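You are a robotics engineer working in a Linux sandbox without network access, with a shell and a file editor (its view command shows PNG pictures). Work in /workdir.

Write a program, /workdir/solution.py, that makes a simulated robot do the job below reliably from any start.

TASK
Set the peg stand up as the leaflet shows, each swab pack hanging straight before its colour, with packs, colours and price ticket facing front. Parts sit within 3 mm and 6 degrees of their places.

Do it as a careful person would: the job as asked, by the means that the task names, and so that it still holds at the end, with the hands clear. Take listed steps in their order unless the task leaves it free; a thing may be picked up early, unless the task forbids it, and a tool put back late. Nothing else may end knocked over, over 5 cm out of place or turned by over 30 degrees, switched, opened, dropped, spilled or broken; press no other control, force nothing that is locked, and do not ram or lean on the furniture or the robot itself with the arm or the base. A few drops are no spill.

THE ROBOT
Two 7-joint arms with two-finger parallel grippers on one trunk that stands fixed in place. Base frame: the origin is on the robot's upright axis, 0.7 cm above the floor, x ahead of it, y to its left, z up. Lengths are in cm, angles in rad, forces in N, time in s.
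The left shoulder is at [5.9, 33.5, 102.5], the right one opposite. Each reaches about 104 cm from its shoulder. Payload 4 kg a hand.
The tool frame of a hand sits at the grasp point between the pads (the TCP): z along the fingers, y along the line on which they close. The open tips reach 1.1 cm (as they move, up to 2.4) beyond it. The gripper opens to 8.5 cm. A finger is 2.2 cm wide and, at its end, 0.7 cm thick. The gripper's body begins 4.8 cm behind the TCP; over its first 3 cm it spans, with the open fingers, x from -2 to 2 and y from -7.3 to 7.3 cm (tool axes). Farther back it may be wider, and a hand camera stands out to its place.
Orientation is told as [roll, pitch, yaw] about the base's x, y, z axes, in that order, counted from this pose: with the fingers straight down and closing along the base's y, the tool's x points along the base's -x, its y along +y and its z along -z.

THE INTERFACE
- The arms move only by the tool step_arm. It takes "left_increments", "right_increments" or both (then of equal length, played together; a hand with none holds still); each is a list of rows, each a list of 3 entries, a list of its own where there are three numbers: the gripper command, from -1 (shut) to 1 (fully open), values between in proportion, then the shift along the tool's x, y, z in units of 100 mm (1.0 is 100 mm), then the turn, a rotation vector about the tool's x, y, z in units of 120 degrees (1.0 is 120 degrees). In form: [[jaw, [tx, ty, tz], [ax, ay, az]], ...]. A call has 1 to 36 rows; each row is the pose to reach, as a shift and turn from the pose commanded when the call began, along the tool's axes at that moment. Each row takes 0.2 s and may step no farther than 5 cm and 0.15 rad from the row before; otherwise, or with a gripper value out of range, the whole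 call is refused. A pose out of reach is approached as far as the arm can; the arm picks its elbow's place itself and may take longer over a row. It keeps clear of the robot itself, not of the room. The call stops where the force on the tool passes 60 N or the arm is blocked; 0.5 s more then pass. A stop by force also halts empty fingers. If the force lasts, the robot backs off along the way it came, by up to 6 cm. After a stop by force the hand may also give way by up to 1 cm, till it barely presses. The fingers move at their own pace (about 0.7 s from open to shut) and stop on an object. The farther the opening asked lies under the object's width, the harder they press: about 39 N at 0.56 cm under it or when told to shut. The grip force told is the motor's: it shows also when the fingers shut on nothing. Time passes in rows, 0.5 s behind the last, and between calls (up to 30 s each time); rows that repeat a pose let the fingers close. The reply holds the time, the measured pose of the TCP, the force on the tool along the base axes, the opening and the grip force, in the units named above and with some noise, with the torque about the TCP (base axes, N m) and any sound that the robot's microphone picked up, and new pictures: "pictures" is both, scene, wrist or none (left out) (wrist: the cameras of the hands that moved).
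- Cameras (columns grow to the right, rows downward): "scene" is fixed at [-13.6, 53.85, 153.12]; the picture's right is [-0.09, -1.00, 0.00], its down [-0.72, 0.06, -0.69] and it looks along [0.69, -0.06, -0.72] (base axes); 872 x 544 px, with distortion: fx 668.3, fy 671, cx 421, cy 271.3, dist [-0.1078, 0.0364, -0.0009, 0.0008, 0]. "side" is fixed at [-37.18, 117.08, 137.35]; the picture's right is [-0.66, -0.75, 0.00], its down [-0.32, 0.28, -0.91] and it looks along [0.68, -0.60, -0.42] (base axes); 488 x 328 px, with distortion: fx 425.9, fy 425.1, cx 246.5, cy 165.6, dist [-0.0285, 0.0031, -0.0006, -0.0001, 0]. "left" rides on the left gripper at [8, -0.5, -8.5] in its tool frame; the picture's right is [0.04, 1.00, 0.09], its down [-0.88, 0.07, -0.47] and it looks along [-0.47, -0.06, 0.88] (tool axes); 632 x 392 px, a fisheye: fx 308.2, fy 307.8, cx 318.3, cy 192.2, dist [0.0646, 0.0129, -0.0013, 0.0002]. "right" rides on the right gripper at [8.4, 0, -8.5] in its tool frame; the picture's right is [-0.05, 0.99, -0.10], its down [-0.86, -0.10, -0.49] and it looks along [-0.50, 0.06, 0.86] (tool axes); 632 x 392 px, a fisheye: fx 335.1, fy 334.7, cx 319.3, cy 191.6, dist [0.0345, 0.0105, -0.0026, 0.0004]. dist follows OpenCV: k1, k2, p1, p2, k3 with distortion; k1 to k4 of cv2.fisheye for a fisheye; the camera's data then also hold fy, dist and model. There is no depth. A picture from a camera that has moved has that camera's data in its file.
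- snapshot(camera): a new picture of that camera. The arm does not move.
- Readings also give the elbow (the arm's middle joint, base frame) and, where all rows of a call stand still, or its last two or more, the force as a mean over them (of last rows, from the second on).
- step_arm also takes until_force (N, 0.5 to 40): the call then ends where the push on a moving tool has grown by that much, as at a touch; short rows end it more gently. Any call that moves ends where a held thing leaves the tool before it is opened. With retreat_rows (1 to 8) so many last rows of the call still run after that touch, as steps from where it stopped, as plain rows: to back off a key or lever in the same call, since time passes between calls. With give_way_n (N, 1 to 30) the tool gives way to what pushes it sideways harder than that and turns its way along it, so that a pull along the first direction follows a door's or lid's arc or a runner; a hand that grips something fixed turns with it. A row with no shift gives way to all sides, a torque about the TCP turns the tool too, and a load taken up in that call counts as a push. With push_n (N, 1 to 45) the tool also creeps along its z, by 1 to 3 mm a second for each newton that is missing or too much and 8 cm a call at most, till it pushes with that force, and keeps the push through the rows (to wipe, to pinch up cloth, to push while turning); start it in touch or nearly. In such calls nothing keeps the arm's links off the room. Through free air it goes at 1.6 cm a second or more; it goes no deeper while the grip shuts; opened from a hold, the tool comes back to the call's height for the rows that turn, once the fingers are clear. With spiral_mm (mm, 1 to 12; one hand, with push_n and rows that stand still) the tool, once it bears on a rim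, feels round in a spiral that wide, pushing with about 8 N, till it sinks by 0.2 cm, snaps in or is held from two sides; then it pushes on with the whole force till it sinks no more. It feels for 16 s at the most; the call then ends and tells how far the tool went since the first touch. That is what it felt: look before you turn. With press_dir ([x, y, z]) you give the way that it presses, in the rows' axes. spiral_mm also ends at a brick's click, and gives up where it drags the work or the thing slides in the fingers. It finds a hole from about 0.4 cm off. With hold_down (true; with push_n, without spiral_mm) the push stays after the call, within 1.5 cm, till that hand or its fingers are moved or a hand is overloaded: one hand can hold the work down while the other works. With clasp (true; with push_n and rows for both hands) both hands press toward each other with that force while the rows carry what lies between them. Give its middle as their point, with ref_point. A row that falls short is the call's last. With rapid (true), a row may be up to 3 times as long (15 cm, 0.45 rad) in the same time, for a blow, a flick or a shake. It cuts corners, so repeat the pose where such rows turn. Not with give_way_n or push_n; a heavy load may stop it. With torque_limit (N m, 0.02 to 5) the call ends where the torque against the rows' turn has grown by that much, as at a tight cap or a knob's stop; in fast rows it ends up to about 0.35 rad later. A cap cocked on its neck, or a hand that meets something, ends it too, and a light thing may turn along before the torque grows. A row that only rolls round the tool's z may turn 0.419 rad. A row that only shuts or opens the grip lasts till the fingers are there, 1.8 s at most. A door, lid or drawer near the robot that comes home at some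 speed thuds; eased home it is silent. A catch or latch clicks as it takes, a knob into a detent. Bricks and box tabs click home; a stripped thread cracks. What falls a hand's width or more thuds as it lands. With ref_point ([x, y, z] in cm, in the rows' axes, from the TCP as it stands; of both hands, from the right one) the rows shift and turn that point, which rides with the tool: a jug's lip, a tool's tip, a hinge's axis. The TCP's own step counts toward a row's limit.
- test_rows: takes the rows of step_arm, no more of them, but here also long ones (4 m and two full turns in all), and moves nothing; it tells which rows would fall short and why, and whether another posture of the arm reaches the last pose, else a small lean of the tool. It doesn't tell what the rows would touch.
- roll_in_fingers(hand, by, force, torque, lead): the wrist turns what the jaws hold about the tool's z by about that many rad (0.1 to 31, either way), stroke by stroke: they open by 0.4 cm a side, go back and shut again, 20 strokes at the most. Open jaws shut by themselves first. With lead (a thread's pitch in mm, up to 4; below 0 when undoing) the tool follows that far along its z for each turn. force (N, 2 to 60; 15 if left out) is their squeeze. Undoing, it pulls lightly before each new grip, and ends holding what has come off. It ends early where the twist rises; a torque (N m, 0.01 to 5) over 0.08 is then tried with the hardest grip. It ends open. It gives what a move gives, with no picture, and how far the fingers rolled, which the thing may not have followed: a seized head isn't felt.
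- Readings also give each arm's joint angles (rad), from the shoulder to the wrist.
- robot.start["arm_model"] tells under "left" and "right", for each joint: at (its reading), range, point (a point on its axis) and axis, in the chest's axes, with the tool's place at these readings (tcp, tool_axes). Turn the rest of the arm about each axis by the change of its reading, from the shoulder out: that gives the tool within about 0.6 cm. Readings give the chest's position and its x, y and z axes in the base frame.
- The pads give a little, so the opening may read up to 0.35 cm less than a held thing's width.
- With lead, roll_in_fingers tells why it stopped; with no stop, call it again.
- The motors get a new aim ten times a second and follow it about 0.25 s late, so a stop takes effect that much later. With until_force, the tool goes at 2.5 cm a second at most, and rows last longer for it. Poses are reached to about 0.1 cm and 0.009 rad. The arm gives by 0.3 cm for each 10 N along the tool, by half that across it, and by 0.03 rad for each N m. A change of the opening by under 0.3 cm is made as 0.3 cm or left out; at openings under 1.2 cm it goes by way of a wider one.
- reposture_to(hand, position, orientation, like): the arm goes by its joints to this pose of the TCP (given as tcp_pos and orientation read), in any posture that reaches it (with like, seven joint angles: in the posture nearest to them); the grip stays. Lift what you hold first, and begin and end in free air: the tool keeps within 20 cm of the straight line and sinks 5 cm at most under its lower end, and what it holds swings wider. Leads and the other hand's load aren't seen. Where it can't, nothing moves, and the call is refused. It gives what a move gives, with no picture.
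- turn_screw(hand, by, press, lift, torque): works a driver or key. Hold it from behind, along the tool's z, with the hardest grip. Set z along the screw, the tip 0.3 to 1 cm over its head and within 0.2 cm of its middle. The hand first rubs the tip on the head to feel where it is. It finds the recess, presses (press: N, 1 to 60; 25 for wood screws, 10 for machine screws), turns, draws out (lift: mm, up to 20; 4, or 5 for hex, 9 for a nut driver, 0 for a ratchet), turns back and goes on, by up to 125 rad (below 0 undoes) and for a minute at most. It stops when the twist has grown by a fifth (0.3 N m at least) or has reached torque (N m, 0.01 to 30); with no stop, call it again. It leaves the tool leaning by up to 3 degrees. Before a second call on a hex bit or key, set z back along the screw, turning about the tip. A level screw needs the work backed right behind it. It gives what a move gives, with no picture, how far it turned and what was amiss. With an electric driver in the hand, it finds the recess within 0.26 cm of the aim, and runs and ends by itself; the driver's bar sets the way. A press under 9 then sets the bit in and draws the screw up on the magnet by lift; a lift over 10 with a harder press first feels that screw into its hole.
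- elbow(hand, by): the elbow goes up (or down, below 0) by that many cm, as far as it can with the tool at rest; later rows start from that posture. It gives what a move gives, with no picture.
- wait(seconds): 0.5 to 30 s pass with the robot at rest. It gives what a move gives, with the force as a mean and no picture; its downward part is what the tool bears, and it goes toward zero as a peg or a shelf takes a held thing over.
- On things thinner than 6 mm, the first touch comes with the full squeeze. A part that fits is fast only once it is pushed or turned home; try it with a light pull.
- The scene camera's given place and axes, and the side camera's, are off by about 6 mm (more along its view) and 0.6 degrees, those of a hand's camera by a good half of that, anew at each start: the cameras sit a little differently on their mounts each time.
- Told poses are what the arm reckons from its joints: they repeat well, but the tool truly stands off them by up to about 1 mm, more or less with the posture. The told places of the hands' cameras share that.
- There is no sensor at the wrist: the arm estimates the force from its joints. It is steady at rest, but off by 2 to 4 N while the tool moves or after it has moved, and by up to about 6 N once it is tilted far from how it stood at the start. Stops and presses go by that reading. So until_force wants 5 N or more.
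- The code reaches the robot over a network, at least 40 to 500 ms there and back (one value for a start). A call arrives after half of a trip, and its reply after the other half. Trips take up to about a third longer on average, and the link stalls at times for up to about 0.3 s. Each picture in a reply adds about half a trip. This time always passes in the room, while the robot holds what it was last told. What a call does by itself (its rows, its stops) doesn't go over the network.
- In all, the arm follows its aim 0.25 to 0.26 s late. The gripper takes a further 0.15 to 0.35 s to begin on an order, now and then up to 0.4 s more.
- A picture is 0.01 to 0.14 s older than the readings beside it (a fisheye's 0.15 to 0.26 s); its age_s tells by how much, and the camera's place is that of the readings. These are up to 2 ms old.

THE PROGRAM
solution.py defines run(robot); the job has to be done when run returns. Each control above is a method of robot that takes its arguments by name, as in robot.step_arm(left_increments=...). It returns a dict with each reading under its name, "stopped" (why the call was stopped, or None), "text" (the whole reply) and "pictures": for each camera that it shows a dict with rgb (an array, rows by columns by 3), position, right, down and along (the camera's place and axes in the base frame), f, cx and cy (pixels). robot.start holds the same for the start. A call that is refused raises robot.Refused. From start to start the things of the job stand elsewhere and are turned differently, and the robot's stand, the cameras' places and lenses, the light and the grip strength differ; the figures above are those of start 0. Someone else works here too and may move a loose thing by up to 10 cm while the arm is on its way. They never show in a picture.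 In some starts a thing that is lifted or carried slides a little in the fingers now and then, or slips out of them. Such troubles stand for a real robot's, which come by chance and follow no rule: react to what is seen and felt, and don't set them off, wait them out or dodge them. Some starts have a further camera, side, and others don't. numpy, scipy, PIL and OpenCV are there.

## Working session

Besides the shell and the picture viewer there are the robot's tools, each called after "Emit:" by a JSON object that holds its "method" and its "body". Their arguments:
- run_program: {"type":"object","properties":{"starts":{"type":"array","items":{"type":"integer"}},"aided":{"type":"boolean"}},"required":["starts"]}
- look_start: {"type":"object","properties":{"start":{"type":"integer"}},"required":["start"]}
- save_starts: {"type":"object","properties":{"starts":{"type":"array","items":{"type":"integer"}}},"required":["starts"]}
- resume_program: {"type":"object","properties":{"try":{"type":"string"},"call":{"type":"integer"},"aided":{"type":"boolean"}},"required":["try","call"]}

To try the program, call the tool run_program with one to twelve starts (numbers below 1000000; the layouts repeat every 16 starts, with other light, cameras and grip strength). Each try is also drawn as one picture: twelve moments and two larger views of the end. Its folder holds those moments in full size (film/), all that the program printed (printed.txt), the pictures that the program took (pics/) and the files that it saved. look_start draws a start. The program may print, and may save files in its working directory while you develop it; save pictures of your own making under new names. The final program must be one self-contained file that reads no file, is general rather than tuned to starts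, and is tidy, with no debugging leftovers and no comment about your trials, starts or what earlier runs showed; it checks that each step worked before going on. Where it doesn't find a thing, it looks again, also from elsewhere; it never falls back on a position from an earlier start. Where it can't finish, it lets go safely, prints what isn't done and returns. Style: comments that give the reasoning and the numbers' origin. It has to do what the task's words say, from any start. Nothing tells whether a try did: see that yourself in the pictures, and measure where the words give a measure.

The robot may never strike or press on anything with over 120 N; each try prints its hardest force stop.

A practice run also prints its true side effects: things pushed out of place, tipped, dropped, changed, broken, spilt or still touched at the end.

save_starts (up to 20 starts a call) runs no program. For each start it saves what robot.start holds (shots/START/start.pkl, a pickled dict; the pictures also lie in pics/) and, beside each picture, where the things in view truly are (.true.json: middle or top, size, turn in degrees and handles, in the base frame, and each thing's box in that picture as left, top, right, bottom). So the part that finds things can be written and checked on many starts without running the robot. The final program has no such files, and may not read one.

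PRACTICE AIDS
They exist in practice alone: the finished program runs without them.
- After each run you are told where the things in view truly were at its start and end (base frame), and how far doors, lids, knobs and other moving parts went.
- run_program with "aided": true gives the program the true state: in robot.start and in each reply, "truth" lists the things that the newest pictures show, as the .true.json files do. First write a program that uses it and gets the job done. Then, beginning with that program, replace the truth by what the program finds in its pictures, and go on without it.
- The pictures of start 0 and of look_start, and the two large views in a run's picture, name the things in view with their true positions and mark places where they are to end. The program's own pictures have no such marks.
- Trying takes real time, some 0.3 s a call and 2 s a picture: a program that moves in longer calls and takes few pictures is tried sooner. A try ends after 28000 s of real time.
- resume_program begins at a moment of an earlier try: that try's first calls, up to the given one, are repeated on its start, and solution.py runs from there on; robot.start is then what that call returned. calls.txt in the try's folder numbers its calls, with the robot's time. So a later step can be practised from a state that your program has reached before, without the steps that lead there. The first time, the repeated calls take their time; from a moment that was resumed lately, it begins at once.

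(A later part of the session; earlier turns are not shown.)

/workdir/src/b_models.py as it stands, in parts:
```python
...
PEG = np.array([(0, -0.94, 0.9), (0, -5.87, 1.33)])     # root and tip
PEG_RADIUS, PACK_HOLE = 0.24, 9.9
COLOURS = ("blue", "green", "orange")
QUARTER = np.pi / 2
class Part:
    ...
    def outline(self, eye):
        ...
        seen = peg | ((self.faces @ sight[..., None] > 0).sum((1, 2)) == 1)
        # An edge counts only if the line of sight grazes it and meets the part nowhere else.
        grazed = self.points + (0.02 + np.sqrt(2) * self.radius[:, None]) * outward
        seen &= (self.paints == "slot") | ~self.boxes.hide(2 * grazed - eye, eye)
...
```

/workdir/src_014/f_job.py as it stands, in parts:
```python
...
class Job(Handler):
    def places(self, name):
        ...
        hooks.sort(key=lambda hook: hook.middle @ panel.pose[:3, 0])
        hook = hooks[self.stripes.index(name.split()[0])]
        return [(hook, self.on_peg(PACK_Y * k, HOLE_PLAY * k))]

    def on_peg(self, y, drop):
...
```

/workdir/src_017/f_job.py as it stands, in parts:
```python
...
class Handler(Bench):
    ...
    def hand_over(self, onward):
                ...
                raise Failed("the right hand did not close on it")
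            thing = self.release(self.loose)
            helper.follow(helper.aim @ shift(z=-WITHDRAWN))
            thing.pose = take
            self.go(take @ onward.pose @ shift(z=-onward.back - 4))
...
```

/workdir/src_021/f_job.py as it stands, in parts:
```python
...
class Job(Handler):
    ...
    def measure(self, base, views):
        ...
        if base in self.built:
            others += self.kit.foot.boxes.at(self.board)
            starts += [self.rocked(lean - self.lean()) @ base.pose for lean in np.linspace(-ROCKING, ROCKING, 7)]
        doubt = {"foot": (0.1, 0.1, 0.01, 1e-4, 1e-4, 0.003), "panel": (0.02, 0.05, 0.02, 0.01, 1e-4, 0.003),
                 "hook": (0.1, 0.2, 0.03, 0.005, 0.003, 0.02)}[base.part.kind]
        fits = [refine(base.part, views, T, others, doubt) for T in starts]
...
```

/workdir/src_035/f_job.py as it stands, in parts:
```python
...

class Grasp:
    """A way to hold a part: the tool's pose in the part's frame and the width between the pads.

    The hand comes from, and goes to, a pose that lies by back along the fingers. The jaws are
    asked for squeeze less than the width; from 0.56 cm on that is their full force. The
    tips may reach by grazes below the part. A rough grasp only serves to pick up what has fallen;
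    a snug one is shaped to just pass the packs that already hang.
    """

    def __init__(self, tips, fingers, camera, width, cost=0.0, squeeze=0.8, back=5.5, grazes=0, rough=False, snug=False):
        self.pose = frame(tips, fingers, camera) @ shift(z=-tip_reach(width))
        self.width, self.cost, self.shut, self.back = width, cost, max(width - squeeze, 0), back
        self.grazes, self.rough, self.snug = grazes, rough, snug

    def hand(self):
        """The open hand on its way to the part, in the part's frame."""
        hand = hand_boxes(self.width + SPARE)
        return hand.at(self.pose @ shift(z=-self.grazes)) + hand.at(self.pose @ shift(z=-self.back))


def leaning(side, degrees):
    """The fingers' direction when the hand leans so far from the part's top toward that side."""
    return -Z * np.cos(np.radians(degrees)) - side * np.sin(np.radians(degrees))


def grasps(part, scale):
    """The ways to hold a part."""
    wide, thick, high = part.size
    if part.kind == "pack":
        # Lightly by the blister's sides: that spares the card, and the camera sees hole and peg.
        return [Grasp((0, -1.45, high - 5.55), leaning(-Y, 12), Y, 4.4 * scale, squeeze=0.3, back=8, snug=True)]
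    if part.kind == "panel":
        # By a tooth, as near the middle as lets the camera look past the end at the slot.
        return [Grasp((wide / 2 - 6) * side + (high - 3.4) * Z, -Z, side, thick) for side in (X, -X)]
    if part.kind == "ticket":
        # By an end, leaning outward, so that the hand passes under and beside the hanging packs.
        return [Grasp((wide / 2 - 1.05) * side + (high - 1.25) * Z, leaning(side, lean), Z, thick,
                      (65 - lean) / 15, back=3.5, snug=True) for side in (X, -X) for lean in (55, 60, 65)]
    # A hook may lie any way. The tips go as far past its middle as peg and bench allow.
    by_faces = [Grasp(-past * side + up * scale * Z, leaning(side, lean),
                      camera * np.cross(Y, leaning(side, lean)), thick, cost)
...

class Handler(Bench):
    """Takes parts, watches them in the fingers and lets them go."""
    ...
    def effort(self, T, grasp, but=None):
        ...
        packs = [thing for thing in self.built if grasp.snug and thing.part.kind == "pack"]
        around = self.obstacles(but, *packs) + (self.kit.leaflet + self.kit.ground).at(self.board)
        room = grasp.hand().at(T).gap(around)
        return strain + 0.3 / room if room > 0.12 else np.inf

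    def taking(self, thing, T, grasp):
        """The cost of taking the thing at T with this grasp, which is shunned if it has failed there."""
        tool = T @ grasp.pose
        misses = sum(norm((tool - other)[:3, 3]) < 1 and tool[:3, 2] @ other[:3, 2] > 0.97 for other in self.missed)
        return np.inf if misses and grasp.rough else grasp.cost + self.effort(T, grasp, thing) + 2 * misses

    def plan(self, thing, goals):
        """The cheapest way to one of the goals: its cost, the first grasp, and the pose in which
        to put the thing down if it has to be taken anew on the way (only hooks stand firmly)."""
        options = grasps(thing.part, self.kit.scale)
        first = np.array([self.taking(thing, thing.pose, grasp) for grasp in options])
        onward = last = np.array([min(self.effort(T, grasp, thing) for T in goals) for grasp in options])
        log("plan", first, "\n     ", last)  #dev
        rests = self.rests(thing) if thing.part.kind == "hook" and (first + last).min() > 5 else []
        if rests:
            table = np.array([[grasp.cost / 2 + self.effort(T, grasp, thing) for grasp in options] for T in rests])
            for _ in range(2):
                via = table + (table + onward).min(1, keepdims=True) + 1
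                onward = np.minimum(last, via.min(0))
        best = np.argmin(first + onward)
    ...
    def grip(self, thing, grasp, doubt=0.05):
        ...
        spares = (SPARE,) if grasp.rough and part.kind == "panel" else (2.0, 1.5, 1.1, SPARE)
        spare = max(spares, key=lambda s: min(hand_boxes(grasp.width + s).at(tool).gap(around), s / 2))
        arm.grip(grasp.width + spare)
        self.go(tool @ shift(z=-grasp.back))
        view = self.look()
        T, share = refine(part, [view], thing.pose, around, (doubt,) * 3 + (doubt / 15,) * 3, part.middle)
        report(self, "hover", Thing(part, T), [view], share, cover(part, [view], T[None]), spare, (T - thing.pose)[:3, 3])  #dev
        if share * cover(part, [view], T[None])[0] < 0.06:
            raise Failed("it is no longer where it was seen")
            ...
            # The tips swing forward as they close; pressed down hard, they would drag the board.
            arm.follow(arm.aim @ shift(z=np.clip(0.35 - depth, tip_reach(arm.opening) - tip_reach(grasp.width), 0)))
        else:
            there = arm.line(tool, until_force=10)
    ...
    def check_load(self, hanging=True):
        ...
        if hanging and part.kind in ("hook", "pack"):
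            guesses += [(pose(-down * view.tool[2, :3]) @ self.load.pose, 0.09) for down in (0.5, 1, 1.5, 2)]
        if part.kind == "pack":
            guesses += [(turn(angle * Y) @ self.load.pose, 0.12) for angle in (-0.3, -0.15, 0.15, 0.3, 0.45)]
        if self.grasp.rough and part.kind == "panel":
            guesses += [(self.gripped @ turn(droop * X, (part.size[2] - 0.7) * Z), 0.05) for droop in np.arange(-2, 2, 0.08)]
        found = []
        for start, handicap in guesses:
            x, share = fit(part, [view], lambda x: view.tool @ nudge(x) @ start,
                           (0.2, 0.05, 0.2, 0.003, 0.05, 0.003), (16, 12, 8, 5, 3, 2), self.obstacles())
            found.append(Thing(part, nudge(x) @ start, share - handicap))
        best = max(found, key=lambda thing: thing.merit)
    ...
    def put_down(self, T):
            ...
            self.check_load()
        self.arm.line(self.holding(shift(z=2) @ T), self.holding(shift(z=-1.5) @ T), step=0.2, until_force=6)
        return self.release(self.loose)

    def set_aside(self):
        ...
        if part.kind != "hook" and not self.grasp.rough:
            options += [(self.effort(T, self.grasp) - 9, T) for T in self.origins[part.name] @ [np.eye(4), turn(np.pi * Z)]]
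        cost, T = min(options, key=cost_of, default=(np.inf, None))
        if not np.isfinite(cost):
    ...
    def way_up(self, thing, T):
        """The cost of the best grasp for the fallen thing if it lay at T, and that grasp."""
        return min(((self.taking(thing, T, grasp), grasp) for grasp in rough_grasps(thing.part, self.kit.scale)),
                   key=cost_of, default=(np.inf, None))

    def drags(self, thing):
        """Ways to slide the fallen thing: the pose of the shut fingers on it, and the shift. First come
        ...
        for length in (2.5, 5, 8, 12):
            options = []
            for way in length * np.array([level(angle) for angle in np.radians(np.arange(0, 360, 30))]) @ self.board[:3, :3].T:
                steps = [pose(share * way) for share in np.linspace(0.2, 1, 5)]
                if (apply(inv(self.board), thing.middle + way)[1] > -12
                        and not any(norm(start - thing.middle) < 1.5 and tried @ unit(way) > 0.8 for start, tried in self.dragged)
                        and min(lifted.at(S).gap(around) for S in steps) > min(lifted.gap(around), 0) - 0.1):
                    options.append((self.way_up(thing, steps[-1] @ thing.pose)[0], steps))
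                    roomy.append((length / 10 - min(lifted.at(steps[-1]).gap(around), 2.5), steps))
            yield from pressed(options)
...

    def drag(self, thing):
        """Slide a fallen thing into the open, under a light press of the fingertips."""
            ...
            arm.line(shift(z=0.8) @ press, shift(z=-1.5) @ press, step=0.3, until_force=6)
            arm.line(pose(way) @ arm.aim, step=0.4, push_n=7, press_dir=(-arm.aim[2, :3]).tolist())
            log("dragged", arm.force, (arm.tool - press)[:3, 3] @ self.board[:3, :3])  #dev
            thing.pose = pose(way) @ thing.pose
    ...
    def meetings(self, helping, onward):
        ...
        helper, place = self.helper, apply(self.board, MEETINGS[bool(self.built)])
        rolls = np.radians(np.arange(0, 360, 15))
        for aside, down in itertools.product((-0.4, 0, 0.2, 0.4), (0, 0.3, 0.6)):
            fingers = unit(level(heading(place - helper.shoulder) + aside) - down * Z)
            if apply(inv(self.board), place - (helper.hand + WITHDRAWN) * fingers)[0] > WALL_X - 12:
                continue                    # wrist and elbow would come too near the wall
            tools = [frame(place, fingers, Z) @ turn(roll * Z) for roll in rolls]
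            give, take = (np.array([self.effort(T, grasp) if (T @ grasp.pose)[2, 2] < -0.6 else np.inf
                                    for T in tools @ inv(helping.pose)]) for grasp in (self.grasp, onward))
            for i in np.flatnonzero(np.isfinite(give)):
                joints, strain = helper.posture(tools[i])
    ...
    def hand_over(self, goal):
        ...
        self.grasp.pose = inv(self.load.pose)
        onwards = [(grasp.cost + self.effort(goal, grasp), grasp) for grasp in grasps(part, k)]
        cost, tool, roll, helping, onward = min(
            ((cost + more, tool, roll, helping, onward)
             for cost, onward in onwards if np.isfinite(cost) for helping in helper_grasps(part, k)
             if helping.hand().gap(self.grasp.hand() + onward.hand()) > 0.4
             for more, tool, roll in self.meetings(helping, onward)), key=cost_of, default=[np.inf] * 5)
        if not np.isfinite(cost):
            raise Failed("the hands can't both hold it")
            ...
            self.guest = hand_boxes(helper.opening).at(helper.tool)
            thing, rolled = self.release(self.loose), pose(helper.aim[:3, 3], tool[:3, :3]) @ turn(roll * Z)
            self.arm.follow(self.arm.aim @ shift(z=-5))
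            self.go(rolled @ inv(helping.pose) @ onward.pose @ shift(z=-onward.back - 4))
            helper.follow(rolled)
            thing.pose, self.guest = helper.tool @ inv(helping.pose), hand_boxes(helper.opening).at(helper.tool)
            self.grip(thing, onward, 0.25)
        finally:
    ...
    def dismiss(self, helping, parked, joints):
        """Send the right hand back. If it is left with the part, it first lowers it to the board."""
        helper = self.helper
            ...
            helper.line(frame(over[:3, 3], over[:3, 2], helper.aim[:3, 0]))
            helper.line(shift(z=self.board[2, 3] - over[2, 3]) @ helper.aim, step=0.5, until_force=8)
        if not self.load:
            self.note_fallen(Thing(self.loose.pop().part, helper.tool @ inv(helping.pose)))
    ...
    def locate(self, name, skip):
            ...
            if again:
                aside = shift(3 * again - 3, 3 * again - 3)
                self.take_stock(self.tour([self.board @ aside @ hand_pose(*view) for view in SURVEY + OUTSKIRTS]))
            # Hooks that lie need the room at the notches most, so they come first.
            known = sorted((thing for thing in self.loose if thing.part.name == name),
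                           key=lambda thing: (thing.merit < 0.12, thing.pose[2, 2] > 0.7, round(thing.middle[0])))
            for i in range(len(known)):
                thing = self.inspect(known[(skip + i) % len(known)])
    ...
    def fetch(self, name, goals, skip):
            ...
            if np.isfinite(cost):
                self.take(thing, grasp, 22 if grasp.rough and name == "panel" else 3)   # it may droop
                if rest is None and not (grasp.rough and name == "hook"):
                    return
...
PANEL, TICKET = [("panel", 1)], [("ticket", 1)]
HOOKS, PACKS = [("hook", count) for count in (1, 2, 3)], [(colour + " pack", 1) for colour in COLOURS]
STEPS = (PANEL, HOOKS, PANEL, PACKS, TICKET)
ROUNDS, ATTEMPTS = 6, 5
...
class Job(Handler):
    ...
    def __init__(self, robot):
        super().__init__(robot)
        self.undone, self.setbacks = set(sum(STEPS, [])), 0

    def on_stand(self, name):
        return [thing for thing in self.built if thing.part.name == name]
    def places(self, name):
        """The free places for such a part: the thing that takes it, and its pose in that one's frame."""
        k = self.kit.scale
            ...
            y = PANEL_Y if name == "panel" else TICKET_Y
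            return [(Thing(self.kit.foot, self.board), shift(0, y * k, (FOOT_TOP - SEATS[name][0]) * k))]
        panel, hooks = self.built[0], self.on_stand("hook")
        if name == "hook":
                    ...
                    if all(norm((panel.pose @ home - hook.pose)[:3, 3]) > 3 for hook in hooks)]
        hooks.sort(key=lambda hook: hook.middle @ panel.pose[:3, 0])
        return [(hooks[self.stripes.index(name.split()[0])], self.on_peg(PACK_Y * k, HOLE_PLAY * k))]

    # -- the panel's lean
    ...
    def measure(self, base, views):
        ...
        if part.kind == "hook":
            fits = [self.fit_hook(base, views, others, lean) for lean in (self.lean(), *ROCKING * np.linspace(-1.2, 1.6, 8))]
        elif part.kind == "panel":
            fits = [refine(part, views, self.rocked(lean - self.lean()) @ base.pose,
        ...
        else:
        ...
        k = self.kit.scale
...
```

```bash
cd /workdir/tmp && cat > tidy2.py <<'EOF'
from sub import sub, span
F='f_job.py'
span(F,'class Grasp:','class Handler(Bench):','''class Grasp:
    """A way to hold a part: the tool's pose in the part's frame and the width between the pads.

    The hand comes from, and goes to, a pose that lies by back along the fingers. The jaws are
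    asked for squeeze less than the width; from 0.56 cm on that is their full force. The
    tips may reach by grazes below the part. A rough grasp only serves to pick up what has fallen;
    a snug one is shaped to just pass the packs that already hang.
    """

    def __init__(self, tips, fingers, camera, width, cost=0.0, squeeze=0.8, back=5.5, grazes=0,
                 rough=False, snug=False):
        self.pose = frame(tips, fingers, camera) @ shift(z=-tip_reach(width))
        self.width, self.cost, self.shut, self.back = width, cost, max(width - squeeze, 0), back
        self.grazes, self.rough, self.snug = grazes, rough, snug

    def hand(self):
        """The open hand on its way to the part, in the part's frame."""
        hand = hand_boxes(self.width + SPARE)
        near, far = (hand.at(self.pose @ shift(z=-back)) for back in (self.grazes, self.back))
        return near + far


def leaning(side, degrees):
    """The fingers' direction when the hand leans so far from the part's top toward that side."""
    return -Z * np.cos(np.radians(degrees)) - side * np.sin(np.radians(degrees))


def both_ways(tips, fingers, closing, width, cost=0.0, **more):
    """The two grasps that close along this axis, with the camera on either side."""
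    camera = np.cross(closing, fingers)
    return [Grasp(tips, fingers, sign * camera, width, cost, **more) for sign in (1, -1)]


def grasps(part, scale):
    """The ways to hold a part on its way to its place."""
    wide, thick, high = part.size
    if part.kind == "pack":
        # Lightly by the blister's sides: that spares the card, and the camera sees hole and peg.
        yield Grasp((0, -1.45, high - 5.55), leaning(-Y, 12), Y, BLISTER_WIDTH * scale,
                    squeeze=0.3, back=8, snug=True)
    elif part.kind == "panel":
        # By a tooth, as near the middle as lets the camera look past the end at the slot.
        for side in (X, -X):
            yield Grasp((wide / 2 - 6) * side + (high - 3.4) * Z, -Z, side, thick)
    elif part.kind == "ticket":
        # By an end, leaning outward, so that the hand passes under and beside the hanging packs.
        for side, lean in itertools.product((X, -X), (55, 60, 65)):
            yield Grasp((wide / 2 - 1.05) * side + (high - 1.25) * Z, leaning(side, lean), Z, thick,
                        (65 - lean) / 15, back=3.5, snug=True)
    else:
        # A hook may lie any way. The tips go as far past its middle as peg and bench allow.
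        by_faces = ((0, 0, 1.7, 0), (0, 0, 2.9, 1.5), (45, -0.15, 1.8, 1), (60, 0.15, 2.35, 1.5),
                    (90, 0.55, 2.7, 2), (110, 0.3, 2.9, 2.5), (130, -0.05, 2.9, 3))
        for side, (lean, past, up, cost) in itertools.product((X, -X), by_faces):
            yield from both_ways(up * scale * Z - past * side, leaning(side, lean), Y, thick, cost)
        for lean, y, up in ((0, -0.5, 1.7), (45, -0.2, 1.9), (135, -0.2, 1.9)):
            yield from both_ways((0, y, up * scale), leaning(-Y, lean), X, wide, 1)


def rough_grasps(part, scale):
    """The ways to pick up a part that has fallen: a flat one gently, across its width."""
    wide, thick, high = part.size
    if part.kind == "pack":
        # By the blister; face down, by the card where the blister stiffens it, which may be askew.
        for lean in (50, 70, 90, 110, 130):
            corner = 1.1 * abs(np.cos(np.radians(lean)))    # of a leaning finger, past its middle
            faces = [(-Y, -0.35 - corner, BLISTER_WIDTH, 0)]
            faces += [(Y, corner - 0.9 - 1.4 * abs(skew), 5.6, skew) for skew in (-0.25, 0, 0.25)]
            heights = (7, 7.8) if lean > 120 else (4.6, 5.8, 7, 7.8)
            for up, (side, y, width, skew) in itertools.product(heights, faces):
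                skewed = turn(skew * Z)[:3, :3]
                cost = abs(lean - 90) / 30 + abs(up - 5.8) / 3 + 6 * abs(skew)
                yield from both_ways((0, y, up * scale), skewed @ leaning(side, lean), skewed @ X,
                                     width * scale * np.cos(skew), cost, squeeze=0.25, rough=True)
    elif part.kind == "ticket":
        # By its edges if it lies. It may also have landed on an edge, either way up.
        for x, side, camera in itertools.product((-3.5, 0, 3.5), (1, -1), (X, -X)):
            yield Grasp((x, -side * thick / 2, high / 2), -side * Y, camera, high, 0.5 * (x == 0),
                        squeeze=0.55, grazes=0.35, rough=True)
        for (up, lean), side in itertools.product(((1, 25), (1, 45), (-1, 0), (-1, 25)), (X, -X)):
            tips = (wide / 2 - 1.6) * side + part.middle + 0.4 * up * Z
            for camera in (side, -side):
                yield Grasp(tips, leaning(side, lean) * (1, 1, up), camera, thick, rough=True)
    elif part.kind == "hook":
        # Where its block is hemmed in, it is lifted out by the peg, from whatever side is free.
        sides = [turn(around * Y)[:3, 2] for around in np.radians(np.arange(0, 360, 22.5))]
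        leans = (-0.6, -0.3, 0, 0.3, 0.6, 1, QUARTER)
        for side, lean, along in itertools.product(sides, leans, (0.45, 0.85)):
            fingers = np.sin(lean) * Y - np.cos(lean) * side
            on_peg = scale * (along * PEG[1] + (1 - along) * PEG[0])
            yield from both_ways(on_peg + 0.5 * np.cos(lean) ** 4 * fingers, fingers,
                                 np.cross(side, Y), 2 * PEG_RADIUS, abs(lean), rough=True)
    else:
        # The panel is wider than the jaws, so the fingers go into the notches beside a tooth.
        tooth = (NOTCHES[2] - NOTCH_WIDTH) * scale
        for x, side, lean in itertools.product(NOTCHES[::2], (Y, -Y), (70, 90, 110, 125)):
            fingers, slant = leaning(side, lean), abs(lean - 90)
            tips = (x * scale / 2, 0, NOTCH_FLOOR * scale + 1.35 + slant / 70) + 0.4 * fingers
            yield from both_ways(tips, fingers, X, tooth, slant / 15, grazes=0.35 + slant / 50,
                                 rough=True)


def helper_grasps(part, scale):
    """The ways in which the other hand holds such a part while it is taken anew."""
    wide, thick, _ = part.size
    for side in (X, -X):
        if part.kind == "pack":
            for lean, up in ((90, 1.6), (135, 2)):
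                yield from both_ways((0, -0.7 * scale, up * scale), leaning(side, lean), Y, thick,
                                     squeeze=0.3)
        else:
            inset, leans = (2.2, (45, 75)) if part.kind == "ticket" else (3.5, (90,))
            tips = (wide / 2 - inset) * side + part.middle
            for camera, lean in itertools.product((Z, -Z), leans):
                yield Grasp(tips, leaning(side, lean), camera, thick)


''')
sub('b_models.py',("PEG_RADIUS, PACK_HOLE = 0.24, 9.9\n","PEG_RADIUS, PACK_HOLE, BLISTER_WIDTH = 0.24, 9.9, 4.4\n"))
sub(F,
("""        around = self.obstacles(but, *packs) + (self.kit.leaflet + self.kit.ground).at(self.board)
        room = grasp.hand().at(T).gap(around)
""","""        room = grasp.hand().at(T).gap(self.surroundings(but, *packs))
"""),
('''"""The cost of taking the thing at T with this grasp, which is shunned if it has failed there."""''',
 '''"""The cost of taking the thing at T with this grasp; more if that has failed there."""'''),
("""        misses = sum(norm((tool - other)[:3, 3]) < 1 and tool[:3, 2] @ other[:3, 2] > 0.97 for other in self.missed)
        return np.inf if misses and grasp.rough else grasp.cost + self.effort(T, grasp, thing) + 2 * misses
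""","""        misses = sum(norm((tool - other)[:3, 3]) < 1 and tool[:3, 2] @ other[:3, 2] > 0.97
                     for other in self.missed)
        if misses and grasp.rough:
            return np.inf
        return grasp.cost + self.effort(T, grasp, thing) + 2 * misses
"""),
("options = grasps(thing.part, self.kit.scale)","options = list(grasps(thing.part, self.kit.scale))"),
("""        onward = last = np.array([min(self.effort(T, grasp, thing) for T in goals) for grasp in options])
""","""        onward = last = np.array([min(self.effort(T, grasp, thing) for T in goals)
                                  for grasp in options])
"""),
("""            table = np.array([[grasp.cost / 2 + self.effort(T, grasp, thing) for grasp in options] for T in rests])
            for _ in range(2):
""","""            table = np.array([[grasp.cost / 2 + self.effort(T, grasp, thing) for grasp in options]
                              for T in rests])
            for _ in range(2):              # it is put down twice at most
"""),
("""        spare = max(spares, key=lambda s: min(hand_boxes(grasp.width + s).at(tool).gap(around), s / 2))
        arm.grip(grasp.width + spare)
""",'''
        def leeway(spare):
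            """The room on the fingers' outer or inner sides, whichever is less."""
            return min(hand_boxes(grasp.width + spare).at(tool).gap(around), spare / 2)

        arm.grip(grasp.width + max(spares, key=leeway))
'''),
("""        T, share = refine(part, [view], thing.pose, around, (doubt,) * 3 + (doubt / 15,) * 3, part.middle)
""","""        doubts = (doubt,) * 3 + (doubt / 15,) * 3
        T, share = refine(part, [view], thing.pose, around, doubts, part.middle)
"""),
("T[None]), spare, (T","T[None]), (T"),
("if share * cover(part, [view], T[None])[0] < 0.06:","if share * cover(part, [view], T[None])[0] < FAINT:"),
("""            arm.follow(arm.aim @ shift(z=np.clip(0.35 - depth, tip_reach(arm.opening) - tip_reach(grasp.width), 0)))
""","""            swing = tip_reach(grasp.width) - tip_reach(arm.opening)
            arm.follow(arm.aim @ shift(z=np.clip(0.35 - depth, -swing, 0)))
"""),
("""            guesses += [(pose(-down * view.tool[2, :3]) @ self.load.pose, 0.09) for down in (0.5, 1, 1.5, 2)]
""","""            guesses += [(pose(-down * view.tool[2, :3]) @ self.load.pose, 0.09)
                        for down in (0.5, 1, 1.5, 2)]
"""),
("""            guesses += [(turn(angle * Y) @ self.load.pose, 0.12) for angle in (-0.3, -0.15, 0.15, 0.3, 0.45)]
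""","""            guesses += [(turn(angle * Y) @ self.load.pose, 0.12)
                        for angle in (-0.3, -0.15, 0.15, 0.3, 0.45)]
"""),
("""            guesses += [(self.gripped @ turn(droop * X, (part.size[2] - 0.7) * Z), 0.05) for droop in np.arange(-2, 2, 0.08)]
""","""            guesses += [(self.gripped @ turn(droop * X, (part.size[2] - 0.7) * Z), 0.05)
                        for droop in np.arange(-2, 2, 0.08)]
"""),
("""        found = []
        for start, handicap in guesses:
            x, share = fit(part, [view], lambda x: view.tool @ nudge(x) @ start,
                           (0.2, 0.05, 0.2, 0.003, 0.05, 0.003), (16, 12, 8, 5, 3, 2), self.obstacles())
""","""        found, doubt = [], (0.2, 0.05, 0.2, 0.003, 0.05, 0.003)
        for start, handicap in guesses:
            x, share = fit(part, [view], lambda x: view.tool @ nudge(x) @ start, doubt,
                           (16, 12, 8, 5, 3, 2), self.obstacles())
"""),
("""        self.arm.line(self.holding(shift(z=2) @ T), self.holding(shift(z=-1.5) @ T), step=0.2, until_force=6)
""","""        self.arm.line(*[self.holding(shift(z=z) @ T) for z in (2, -1.5)], step=0.2, until_force=6)
"""),
("""            options += [(self.effort(T, self.grasp) - 9, T) for T in self.origins[part.name] @ [np.eye(4), turn(np.pi * Z)]]
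""","""            holder = self.origins[part.name] @ [np.eye(4), turn(np.pi * Z)]
            options += [(self.effort(T, self.grasp) - 9, T) for T in holder]
"""),
("""        return min(((self.taking(thing, T, grasp), grasp) for grasp in rough_grasps(thing.part, self.kit.scale)),
""","""        options = rough_grasps(thing.part, self.kit.scale)
        return min(((self.taking(thing, T, grasp), grasp) for grasp in options),
"""),
)
span(F,'    def drags(self, thing):','    def drag(self, thing):','''    def presses(self, thing, around):
        """Poses of the shut fingers on top of the fallen thing, the handiest first."""
        part, options = thing.part, []
        inside = apply(thing.pose, part.middle + 0.2 * part.size * np.array([0 * X, X, -X, Z, -Z]))
        columns = np.linspace(inside + 3 * Z, inside, axis=1)
        tops = [top for column in columns for top in column[thing.solid.hold(column)][:1]]
        for i, top in enumerate(tops):
            for side, lean in itertools.product(range(0, 360, 30), (0, 25, 45, -25)):
                T = hand_pose(top, side, lean) @ shift(z=-tip_reach(0) - abs(lean) / 40)
                options.append((i / 4 + abs(lean) / 40 + self.arm.posture(T)[1], T))
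        return [T for cost, T in sorted(options, key=cost_of)
                if cost < 4 and hand_boxes(0).at(T).gap(around) > 0.3]

    def drags(self, thing):
        """Ways to slide the fallen thing: the pose of the shut fingers on it, and the shift.

        First come the shortest to where it can be gripped, then those to where it can fall flat.
        """
        around = self.obstacles(thing) + self.kit.leaflet.at(self.board)
        presses, lifted, roomy = self.presses(thing, around), thing.solid.at(shift(z=0.3)), []
        ways = [self.board[:3, :3] @ level(angle) for angle in np.radians(np.arange(0, 360, 30))]

        def open_way(way, steps):
            """Whether it stays well on the bench, meets nothing, and this way is a new one."""
            return (apply(inv(self.board) @ steps[-1], thing.middle)[1] > -12
                    and not any(norm(start - thing.middle) < 1.5 and former @ way > 0.8
                                for start, former in self.dragged)
                    and min(lifted.at(S).gap(around) for S in steps)
                    > min(lifted.gap(around), 0) - 0.1)

        def pressed(options):
            for cost, steps in sorted(options, key=cost_of):
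                for T in presses if np.isfinite(cost) else ():
                    if all(hand_boxes(0).at(S @ T).gap(around) > 0.3 for S in steps):
                        yield T, steps[-1][:3, 3] + unit(steps[-1][:3, 3])      # 1 cm for slip

        for length in (2.5, 5, 8, 12):
            options = []
            for way in ways:
                steps = [pose(share * length * way) for share in np.linspace(0.2, 1, 5)]
                if open_way(way, steps):
                    options.append((self.way_up(thing, steps[-1] @ thing.pose)[0], steps))
                    roomy.append((length / 10 - min(lifted.at(steps[-1]).gap(around), 2.5), steps))
            yield from pressed(options)
        yield from pressed(roomy)

''')
sub(F,
("""            arm.line(pose(way) @ arm.aim, step=0.4, push_n=7, press_dir=(-arm.aim[2, :3]).tolist())
""","""            arm.line(pose(way) @ arm.aim, step=0.4, push_n=7, press_dir=(-arm.aim[2, :3]).tolist())
"""),
("""            give, take = (np.array([self.effort(T, grasp) if (T @ grasp.pose)[2, 2] < -0.6 else np.inf
                                    for T in tools @ inv(helping.pose)]) for grasp in (self.grasp, onward))
""","""            give, take = (np.array([from_above(T, grasp) for T in tools @ inv(helping.pose)])
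                          for grasp in (self.grasp, onward))
"""),
("""        rolls = np.radians(np.arange(0, 360, 15))
""","""        rolls = np.radians(np.arange(0, 360, 15))

        def from_above(T, grasp):
            return self.effort(T, grasp) if (T @ grasp.pose)[2, 2] < -0.6 else np.inf

"""),
("""        onwards = [(grasp.cost + self.effort(goal, grasp), grasp) for grasp in grasps(part, k)]
        cost, tool, roll, helping, onward = min(
            ((cost + more, tool, roll, helping, onward)
             for cost, onward in onwards if np.isfinite(cost) for helping in helper_grasps(part, k)
             if helping.hand().gap(self.grasp.hand() + onward.hand()) > 0.4
             for more, tool, roll in self.meetings(helping, onward)), key=cost_of, default=[np.inf] * 5)
""","""        options = []
        for onward, helping in itertools.product(grasps(part, k), helper_grasps(part, k)):
            cost = onward.cost + self.effort(goal, onward)
            if np.isfinite(cost) and helping.hand().gap(self.grasp.hand() + onward.hand()) > 0.4:
                options += [(cost + more, tool, roll, helping, onward)
                            for more, tool, roll in self.meetings(helping, onward)]
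        cost, tool, roll, helping, onward = min(options, key=cost_of, default=[np.inf] * 5)
"""),
("""            thing, rolled = self.release(self.loose), pose(helper.aim[:3, 3], tool[:3, :3]) @ turn(roll * Z)
""","""            thing = self.release(self.loose)
            rolled = pose(helper.aim[:3, 3], tool[:3, :3]) @ turn(roll * Z)
"""),
("""            thing.pose, self.guest = helper.tool @ inv(helping.pose), hand_boxes(helper.opening).at(helper.tool)
""","""            thing.pose = helper.tool @ inv(helping.pose)
            self.guest = hand_boxes(helper.opening).at(helper.tool)
"""),
('''"""Send the right hand back. If it is left with the part, it first lowers it to the board."""''',
 '''"""Send the right hand back. If it is left with the part, it first lays that down."""'''),
("""            helper.line(shift(z=self.board[2, 3] - over[2, 3]) @ helper.aim, step=0.5, until_force=8)
""","""            lowered = shift(z=self.board[2, 3] - over[2, 3]) @ helper.aim
            helper.line(lowered, step=0.5, until_force=8)
"""),
("""                aside = shift(3 * again - 3, 3 * again - 3)
                self.take_stock(self.tour([self.board @ aside @ hand_pose(*view) for view in SURVEY + OUTSKIRTS]))
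""","""                aside = self.board @ shift(3 * again - 3, 3 * again - 3)
                poses = [aside @ hand_pose(*view) for view in SURVEY + OUTSKIRTS]
                self.take_stock(self.tour(poses))
"""),
("""            known = sorted((thing for thing in self.loose if thing.part.name == name),
                           key=lambda thing: (thing.merit < 0.12, thing.pose[2, 2] > 0.7, round(thing.middle[0])))
""","""            known = [thing for thing in self.loose if thing.part.name == name]
            known.sort(key=lambda thing: (thing.merit < SURE, thing.pose[2, 2] > 0.7,
                                          round(thing.middle[0])))
"""),
("""                self.take(thing, grasp, 22 if grasp.rough and name == "panel" else 3)   # it may droop
""","""                # A panel that is picked up flat may droop by its whole height.
                self.take(thing, grasp, 22 if grasp.rough and name == "panel" else 3)
"""),
("""HOOKS, PACKS = [("hook", count) for count in (1, 2, 3)], [(colour + " pack", 1) for colour in COLOURS]
""","""HOOKS = [("hook", count) for count in (1, 2, 3)]
PACKS = [(colour + " pack", 1) for colour in COLOURS]
"""),
("""        self.undone, self.setbacks = set(sum(STEPS, [])), 0
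""","""        self.undone, self.setbacks = set(sum(STEPS, [])), 0
        self.stripes = None     # the panel's colours from left to right, once it has been seen
"""),
('''"""The free places for such a part: the thing that takes it, and its pose in that one's frame."""''',
 '''"""The free places for such a part: the thing that takes it, and its pose in that one."""'''),
("""            return [(Thing(self.kit.foot, self.board), shift(0, y * k, (FOOT_TOP - SEATS[name][0]) * k))]
""","""            home = shift(0, y * k, (FOOT_TOP - SEATS[name][0]) * k)
            return [(Thing(self.kit.foot, self.board), home)]
"""),
("""        return [(hooks[self.stripes.index(name.split()[0])], self.on_peg(PACK_Y * k, HOLE_PLAY * k))]
""","""        hook = hooks[self.stripes.index(name.split()[0])]
        return [(hook, self.on_peg(PACK_Y * k, HOLE_PLAY * k))]
"""),
("""            fits = [self.fit_hook(base, views, others, lean) for lean in (self.lean(), *ROCKING * np.linspace(-1.2, 1.6, 8))]
""","""            fits = [self.fit_hook(base, views, others, lean)
                    for lean in (self.lean(), *ROCKING * np.linspace(-1.2, 1.6, 8))]
"""),
("""            fits = [refine(part, views, self.rocked(lean - self.lean()) @ base.pose,
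                           others + self.kit.foot.boxes.at(self.board), (0.02, 0.05, 0.02, 0.01, 1e-4, 0.003))
""","""            others += self.kit.foot.boxes.at(self.board)
            doubt = (0.02, 0.05, 0.02, 0.01, 1e-4, 0.003)
            fits = [refine(part, views, self.rocked(lean - self.lean()) @ base.pose, others, doubt)
"""),
("""            fits = [refine(part, views, base.pose @ shift(x, y), others.grown(0.1), (0.1, 0.1, 0.01, 1e-4, 1e-4, 0.003))
""","""            doubt = (0.1, 0.1, 0.01, 1e-4, 1e-4, 0.003)
            fits = [refine(part, views, base.pose @ shift(x, y), others.grown(0.1), doubt)
"""),
("""            top = apply(T, 2 * part.middle if part.kind == "panel" else HOOK_SLOT * Z) - self.pivot()
""","""            top = apply(T, 2 * part.middle if part.kind == "panel" else HOOK_SLOT * Z)
            top -= self.pivot()
"""),
("> 0.4:       # more than the foot's play between its stops","> 0.4:   # more than the foot's play between its stops"),
("""        tipped = turn(ROCKING * any(thing.place[0] is hook for thing in self.built) * X, HOOK_SLOT * k * Z)

        def place(x):
            return (self.board @ self.built[0].place[1] @ turn(-(lean + x[0]) * X, SEATS["panel"][0] / 2 * k * Z)
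                    @ hook.place[1] @ shift(x[1], 0, x[2]) @ turn(x[3] * Z) @ tipped)
""","""        laden = any(thing.place[0] is hook for thing in self.built)
        tipped = turn(ROCKING * laden * X, HOOK_SLOT * k * Z)

        def place(x):
            rocking = turn(-(lean + x[0]) * X, SEATS["panel"][0] / 2 * k * Z)
            return (self.board @ self.built[0].place[1] @ rocking
                    @ hook.place[1] @ shift(x[1], 0, x[2]) @ turn(x[3] * Z) @ tipped)
"""),
("""        options = [Grasp(NOTCHES[2] / 2 * k * side + (high - 1.1) * Z, -Z, side, thick + 2 * play) for side in (X, -X)]
""","""        options = [Grasp(NOTCHES[2] / 2 * k * side + (high - 1.1) * Z, -Z, side, thick + 2 * play)
                   for side in (X, -X)]
"""),
("""        arm.line(*[pose(y * back) @ upright for y in (ROCKING * high + play + 0.1, 0.25 - play, 0)], step=0.12)
""","""        strokes = (ROCKING * high + play + 0.1, 0.25 - play, 0)
        arm.line(*[pose(y * back) @ upright for y in strokes], step=0.12)
"""),
('''"""Stand the load on its lower edge at this place on the foot, as one squares a deck of cards.''',
 '''"""Stand the load on its lower edge at this place on the foot, as one squares cards.'''),
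("""        # The ticket comes from the front, under the packs.
        self.go(foot.pose @ place @ shift(0, -2.3 * (self.load.part.kind == "ticket"), 3.5) @ self.grasp.pose)
""","""        front = 2.3 if self.load.part.kind == "ticket" else 0       # it comes in under the packs
        self.go(foot.pose @ place @ shift(0, -front, 3.5) @ self.grasp.pose)
"""),
("""        self.gripped = self.load.pose = inv(self.grasp.pose) @ shift(z=tool[2, 3] - self.arm.tool[2, 3])
""","""        sag = self.arm.tool[2, 3] - tool[2, 3]
        self.gripped = self.load.pose = inv(self.grasp.pose) @ shift(z=-sag)
"""),
("""        legs = HOOK_SLOT * k * hook         # a hook's legs reach this far below the bridge that sits
""","""        legs = HOOK_SLOT * k * hook         # a hook's legs reach so far below the bridge that sits
"""),
("""            arm.line(at(wall, y, -0.9 * depth, 0), at(wall, y, -depth - 1.5, 0), step=0.2, until_force=8)
""","""            down = at(wall, y, -0.9 * depth, 0), at(wall, y, -depth - 1.5, 0)
            arm.line(*down, step=0.2, until_force=8)
"""),
("""        return turn(rotvec(self.board @ inv(hook.pose)), apply(T, PACK_HOLE * self.kit.scale * Z)) @ T
""","""        hole = apply(T, PACK_HOLE * self.kit.scale * Z)
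        return turn(rotvec(self.board @ inv(hook.pose)), hole) @ T
"""),
("""                return went and hole[1] > y - 0.9 and norm(rotvec(inv(before) @ pack.pose)) < 0.1 and pack.merit > 0.4 * merit
""","""                unturned = norm(rotvec(inv(before) @ pack.pose)) < 0.1 and pack.merit > 0.4 * merit
                return went and hole[1] > y - 0.9 and unturned
            return False
"""),
('''        """Look at a thing on the stand; gives how far it is shifted and turned from its place."""
''','''        """Look at a thing on the stand; gives how far it is shifted and turned from its place.

        A panel or ticket that shows its plain back is taken out again.
        """
'''),
("""        anchor, target = PACK_HOLE * k * Z * pack, apply(base.pose @ home, 0.8 * part.size[2] * Z)
""","""        anchor, target = PACK_HOLE * k * Z * pack, apply(base.pose @ home, 0.8 * part.size[2] * Z)
"""),
("""        front = 0.05 if pack else -0.5
""","""        front = 0.05 if pack else -0.5
        # A pack may have slid along its peg, the panel may lean, and the others may sit too high.
        guesses = {"pack": [shift(y=y) for y in (-2, -1, 1)],
                   "panel": [turn(angle * X) for angle in (-ROCKING, ROCKING)]}
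        guesses = [np.eye(4)] + guesses.get(part.kind, [shift(z=0.7), shift(z=1.4)])
"""),
("""            views = self.look_at(target, [self.board[:3, :3] @ (x, front, 1) for x in (aside, -aside)], distance)
""","""            directions = [self.board[:3, :3] @ (x, front, 1) for x in (aside, -aside)]
            views = self.look_at(target, directions, distance)
"""),
("""            guesses = {"pack": [shift(y=y) for y in (-2, -1, 1)], "panel": [turn(a * X) for a in (-ROCKING, ROCKING)]}
            fits = [refine(part, views, place @ guess, self.obstacles(thing), doubt, anchor, (14, 10, 7, 5, 3, 2))
                    for guess in [np.eye(4)] + guesses.get(part.kind, [shift(z=0.7), shift(z=1.4)])]
""","""            fits = [refine(part, views, place @ guess, self.obstacles(thing), doubt, anchor,
                           (14, 10, 7, 5, 3, 2)) for guess in guesses]
"""),
("""        self.loose.append(Thing(thing.part, shift(z=self.board[2, 3] - thing.pose[2, 3]) @ thing.pose))
""","""        below = shift(z=self.board[2, 3] - thing.pose[2, 3]) @ thing.pose
        self.loose.append(Thing(thing.part, below))
"""),
("""            arm.grip(arm.opening + SPARE * (self.grasp is not None and arm.opening < self.grasp.width + 0.5))
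""","""            shut = self.grasp is not None and arm.opening < self.grasp.width + 0.5
            arm.grip(arm.opening + SPARE * shut)
"""),
)
EOF
python tidy2.py; cd ..; sh final.sh;  awk 'length>100 {print FILENAME":"FNR": "$0}' solution.py
```

```text
  2116  13990 108583 solution.py
solution.py:215:         """The pose with this turn, the focus over the origin and the lowest corner level with it."""
solution.py:1562:         """Turn the right hand well clear of the left, and bring it to this pose along its fingers."""
solution.py:1954:         self.load.place = min(places, key=lambda place: self.effort(place[0].pose @ place[1], self.grasp))
```

```bash
cd /workdir/tmp && cat > tidy3.py <<'EOF'
from sub import sub, span
sub('b_models.py',('"""The pose with this turn, the focus over the origin and the lowest corner level with it."""','"""The pose with this turn, the focus over the origin and the lowest corner at z = 0."""'),
("""        # An edge counts only if the line of sight grazes it and meets the part nowhere else.
""","""        # An edge counts only if the line of sight grazes it and meets the part nowhere else; the
        # foot's dark slots show against the foot itself.
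"""))
sub('f_job.py',('"""Turn the right hand well clear of the left, and bring it to this pose along its fingers."""','"""Turn the right hand well clear of the left, then bring it there along its fingers."""'),
("""        self.load.place = min(places, key=lambda place: self.effort(place[0].pose @ place[1], self.grasp))
        base, home = self.load.place
""","""        self.load.place = places[np.argmin([self.effort(goal, self.grasp) for goal in goals])]
        base, home = self.load.place
"""),
("""        hooks.sort(key=lambda hook""","""        if not self.stripes:
            raise Hopeless("the panel's colours were not seen")
        hooks.sort(key=lambda hook"""))
EOF
python tidy3.py; cd ..; sh final.sh; cd tmp; cat > eq.py <<'EOF'
import importlib.util, ast, numpy as np, builtins
def load(p,n):
    s=importlib.util.spec_from_file_location(n,p); m=importlib.util.module_from_spec(s); s.loader.exec_module(m); return m
A=load('final_before.py','A'); B=load('../solution.py','B')
ka,kb=A.Kit(.95),B.Kit(.95)
for nm in ('panel','hook','ticket','blue pack'):
    pa,pb=ka.named(nm),kb.named(nm)
    for f in ('points','along','faces','radius'): assert np.allclose(getattr(pa,f),getattr(pb,f))
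    for fn in ('grasps','rough_grasps','helper_grasps'):
        def vec(M,p): return np.array([np.r_[g.pose.ravel(),g.width,g.cost,g.shut,g.back,g.grazes,g.rough,g.snug] for g in getattr(M,fn)(p,.95)])
        a,b=vec(A,pa),vec(B,pb)
        d=abs(a[:,None]-b[None]).max(2)
        print(nm,fn,a.shape[0],b.shape[0],d.min(1).max()<1e-9,d.min(0).max()<1e-9, np.allclose(a,b))
# names unused / undefined
src=open('../solution.py').read(); t=ast.parse(src)
loads={n.id for n in ast.walk(t) if isinstance(n,ast.Name) and isinstance(n.ctx,ast.Load)}
aloads={n.attr for n in ast.walk(t) if isinstance(n,ast.Attribute) and isinstance(n.ctx,ast.Load)}
defs={n.name for n in ast.walk(t) if isinstance(n,(ast.FunctionDef,ast.ClassDef))}
print('unused defs',defs-loads-aloads)
print('unused attrs',{n.attr for n in ast.walk(t) if isinstance(n,ast.Attribute) and isinstance(n.ctx,ast.Store)}-aloads)
import symtable
def walk(st,path):
    for s in st.get_symbols():
        if s.is_global() and s.is_referenced() and not hasattr(B,s.get_name()) and not hasattr(builtins,s.get_name()): print('UNDEF',path,s.get_name())
    for c in st.get_children(): walk(c,path+'.'+c.get_name())
walk(symtable.symtable(src,'s','exec'),'')
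for f in ast.walk(t):
    if isinstance(f,(ast.FunctionDef,ast.Module)):
        l={n.id for n in ast.walk(f) if isinstance(n,ast.Name) and isinstance(n.ctx,ast.Load)}
        s={n.id for n in ast.walk(f) if isinstance(n,ast.Name) and isinstance(n.ctx,ast.Store)}|({a.arg for a in f.args.args} if hasattr(f,'args') else set())
        if s-l-{'_','self'}: print('unused',getattr(f,'name','mod'),s-l-{'_','self'})
EOF
python eq.py; grep -h "^ *[0-9.]* *found\|found " ../runs/035_start40[0-3]/dbg.txt | head -12 | cut -c1-220
```

```text
  2119  14008 108715 solution.py
panel grasps 2 2 True True True
panel rough_grasps 32 32 True True True
panel helper_grasps 4 4 True True True
hook grasps 34 34 True True False
hook rough_grasps 448 448 True True True
hook helper_grasps 4 4 True True True
ticket grasps 6 6 True True True
ticket rough_grasps 28 28 True True True
ticket helper_grasps 8 8 True True True
blue pack grasps 1 1 True True True
blue pack rough_grasps 144 144 True True False
blue pack helper_grasps 8 8 True True False
unused defs {'__add__'}
unused attrs set()
UNDEF  count
UNDEF  colour
[14 25s] #0 found panel m0.33 [-24.81   9.41   0.05] [   0.     0.5 -179.8] 0.886 [0.33, 0.33, 0.31] ERR [-0.08 -0.14 -0.19] yaw 131/131.0 tilt 0/0
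[14 25s] #1 found blue pack m0.22 [18.88 -7.52 -0.01] [-0.6  0.  -0.2] 0.819 [0.22, 0.19, 0.16] ERR [-0.07  0.01 -0.22] yaw -49/-49.0 tilt 1/0
[14 25s] #2 found green pack m0.22 [30.25 -0.11 -0.  ] [  -0.    -0.5 -178.3] 0.767 [0.22, 0.2] ERR [-0.12  1.23 -0.23] yaw 133/-49.0 tilt 0/0
[14 25s] #3 found orange pack m0.39 [18.83  7.55 -0.03] [ 0.9 -0.  -0.8] 0.883 [0.39, 0.39, 0.26] ERR [-0.07 -0.01 -0.26] yaw -50/-49.0 tilt 1/0
[14 25s] #4 found ticket m0.47 [-24.91   1.92   0.01] [   0.    -0.4 -179.8] 0.968 [0.47, 0.46, 0.45] ERR [-0.17 -0.13 -0.19] yaw 131/131.0 tilt 0/0
[14 25s] #5 found hook m0.42 [-14.14 -13.22   0.11] [-0.5  1.3 19.2] 0.845 [0.42, 0.37, 0.34] ERR [-0.12  0.   -0.18] yaw -30/-29.0 tilt 1/0
[14 25s] #6 found hook m0.37 [-33.11  -3.21   0.18] [  -2.     0.2 -179.7] 0.818 [0.42, 0.37, 0.34] ERR [-0.09 -0.08 -0.12] yaw 132/130.0 tilt 1/0
[14 25s] #7 found hook m0.34 [  9.71 -13.51  -0.03] [ -0.7   0.7 111.1] 0.789 [0.42, 0.37, 0.34] ERR [-0.08 -0.08 -0.34] yaw 62/63.0 tilt 1/0
[14 25s] #8 found hook m0.10 [32.68 -0.34  0.39] [ -0.1  -0.  -82.5] 0.603 [0.42, 0.37, 0.34] ERR [18.16 11.86  0.08] yaw -131/63.0 tilt 0/0
[37 80s] #9 found panel m0.43 [-24.85   9.38  -0.09] [  -0.1   -0.3 -179.9] 0.868 [0.43, 0.43, 0.43] ERR [-0.05 -0.07 -0.1 ] yaw 131/131.0 tilt 0/0
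[72 145s] #18 found hook m0.36 [-33.18  -3.22   0.06] [  3.1   0.  179.1] 0.72 [0.36, 0.09, 0.08] ERR [-0.05 -0.04 -0.03] yaw 130/130.0 tilt 2/0
[105 211s] #27 found hook m0.40 [-14.1  -13.18  -0.02] [ 0.3 -0.1 19.7] 0.764 [0.4, 0.09] ERR [-0.08  0.03 -0.12] yaw -29/-29.0 tilt 0/0
```

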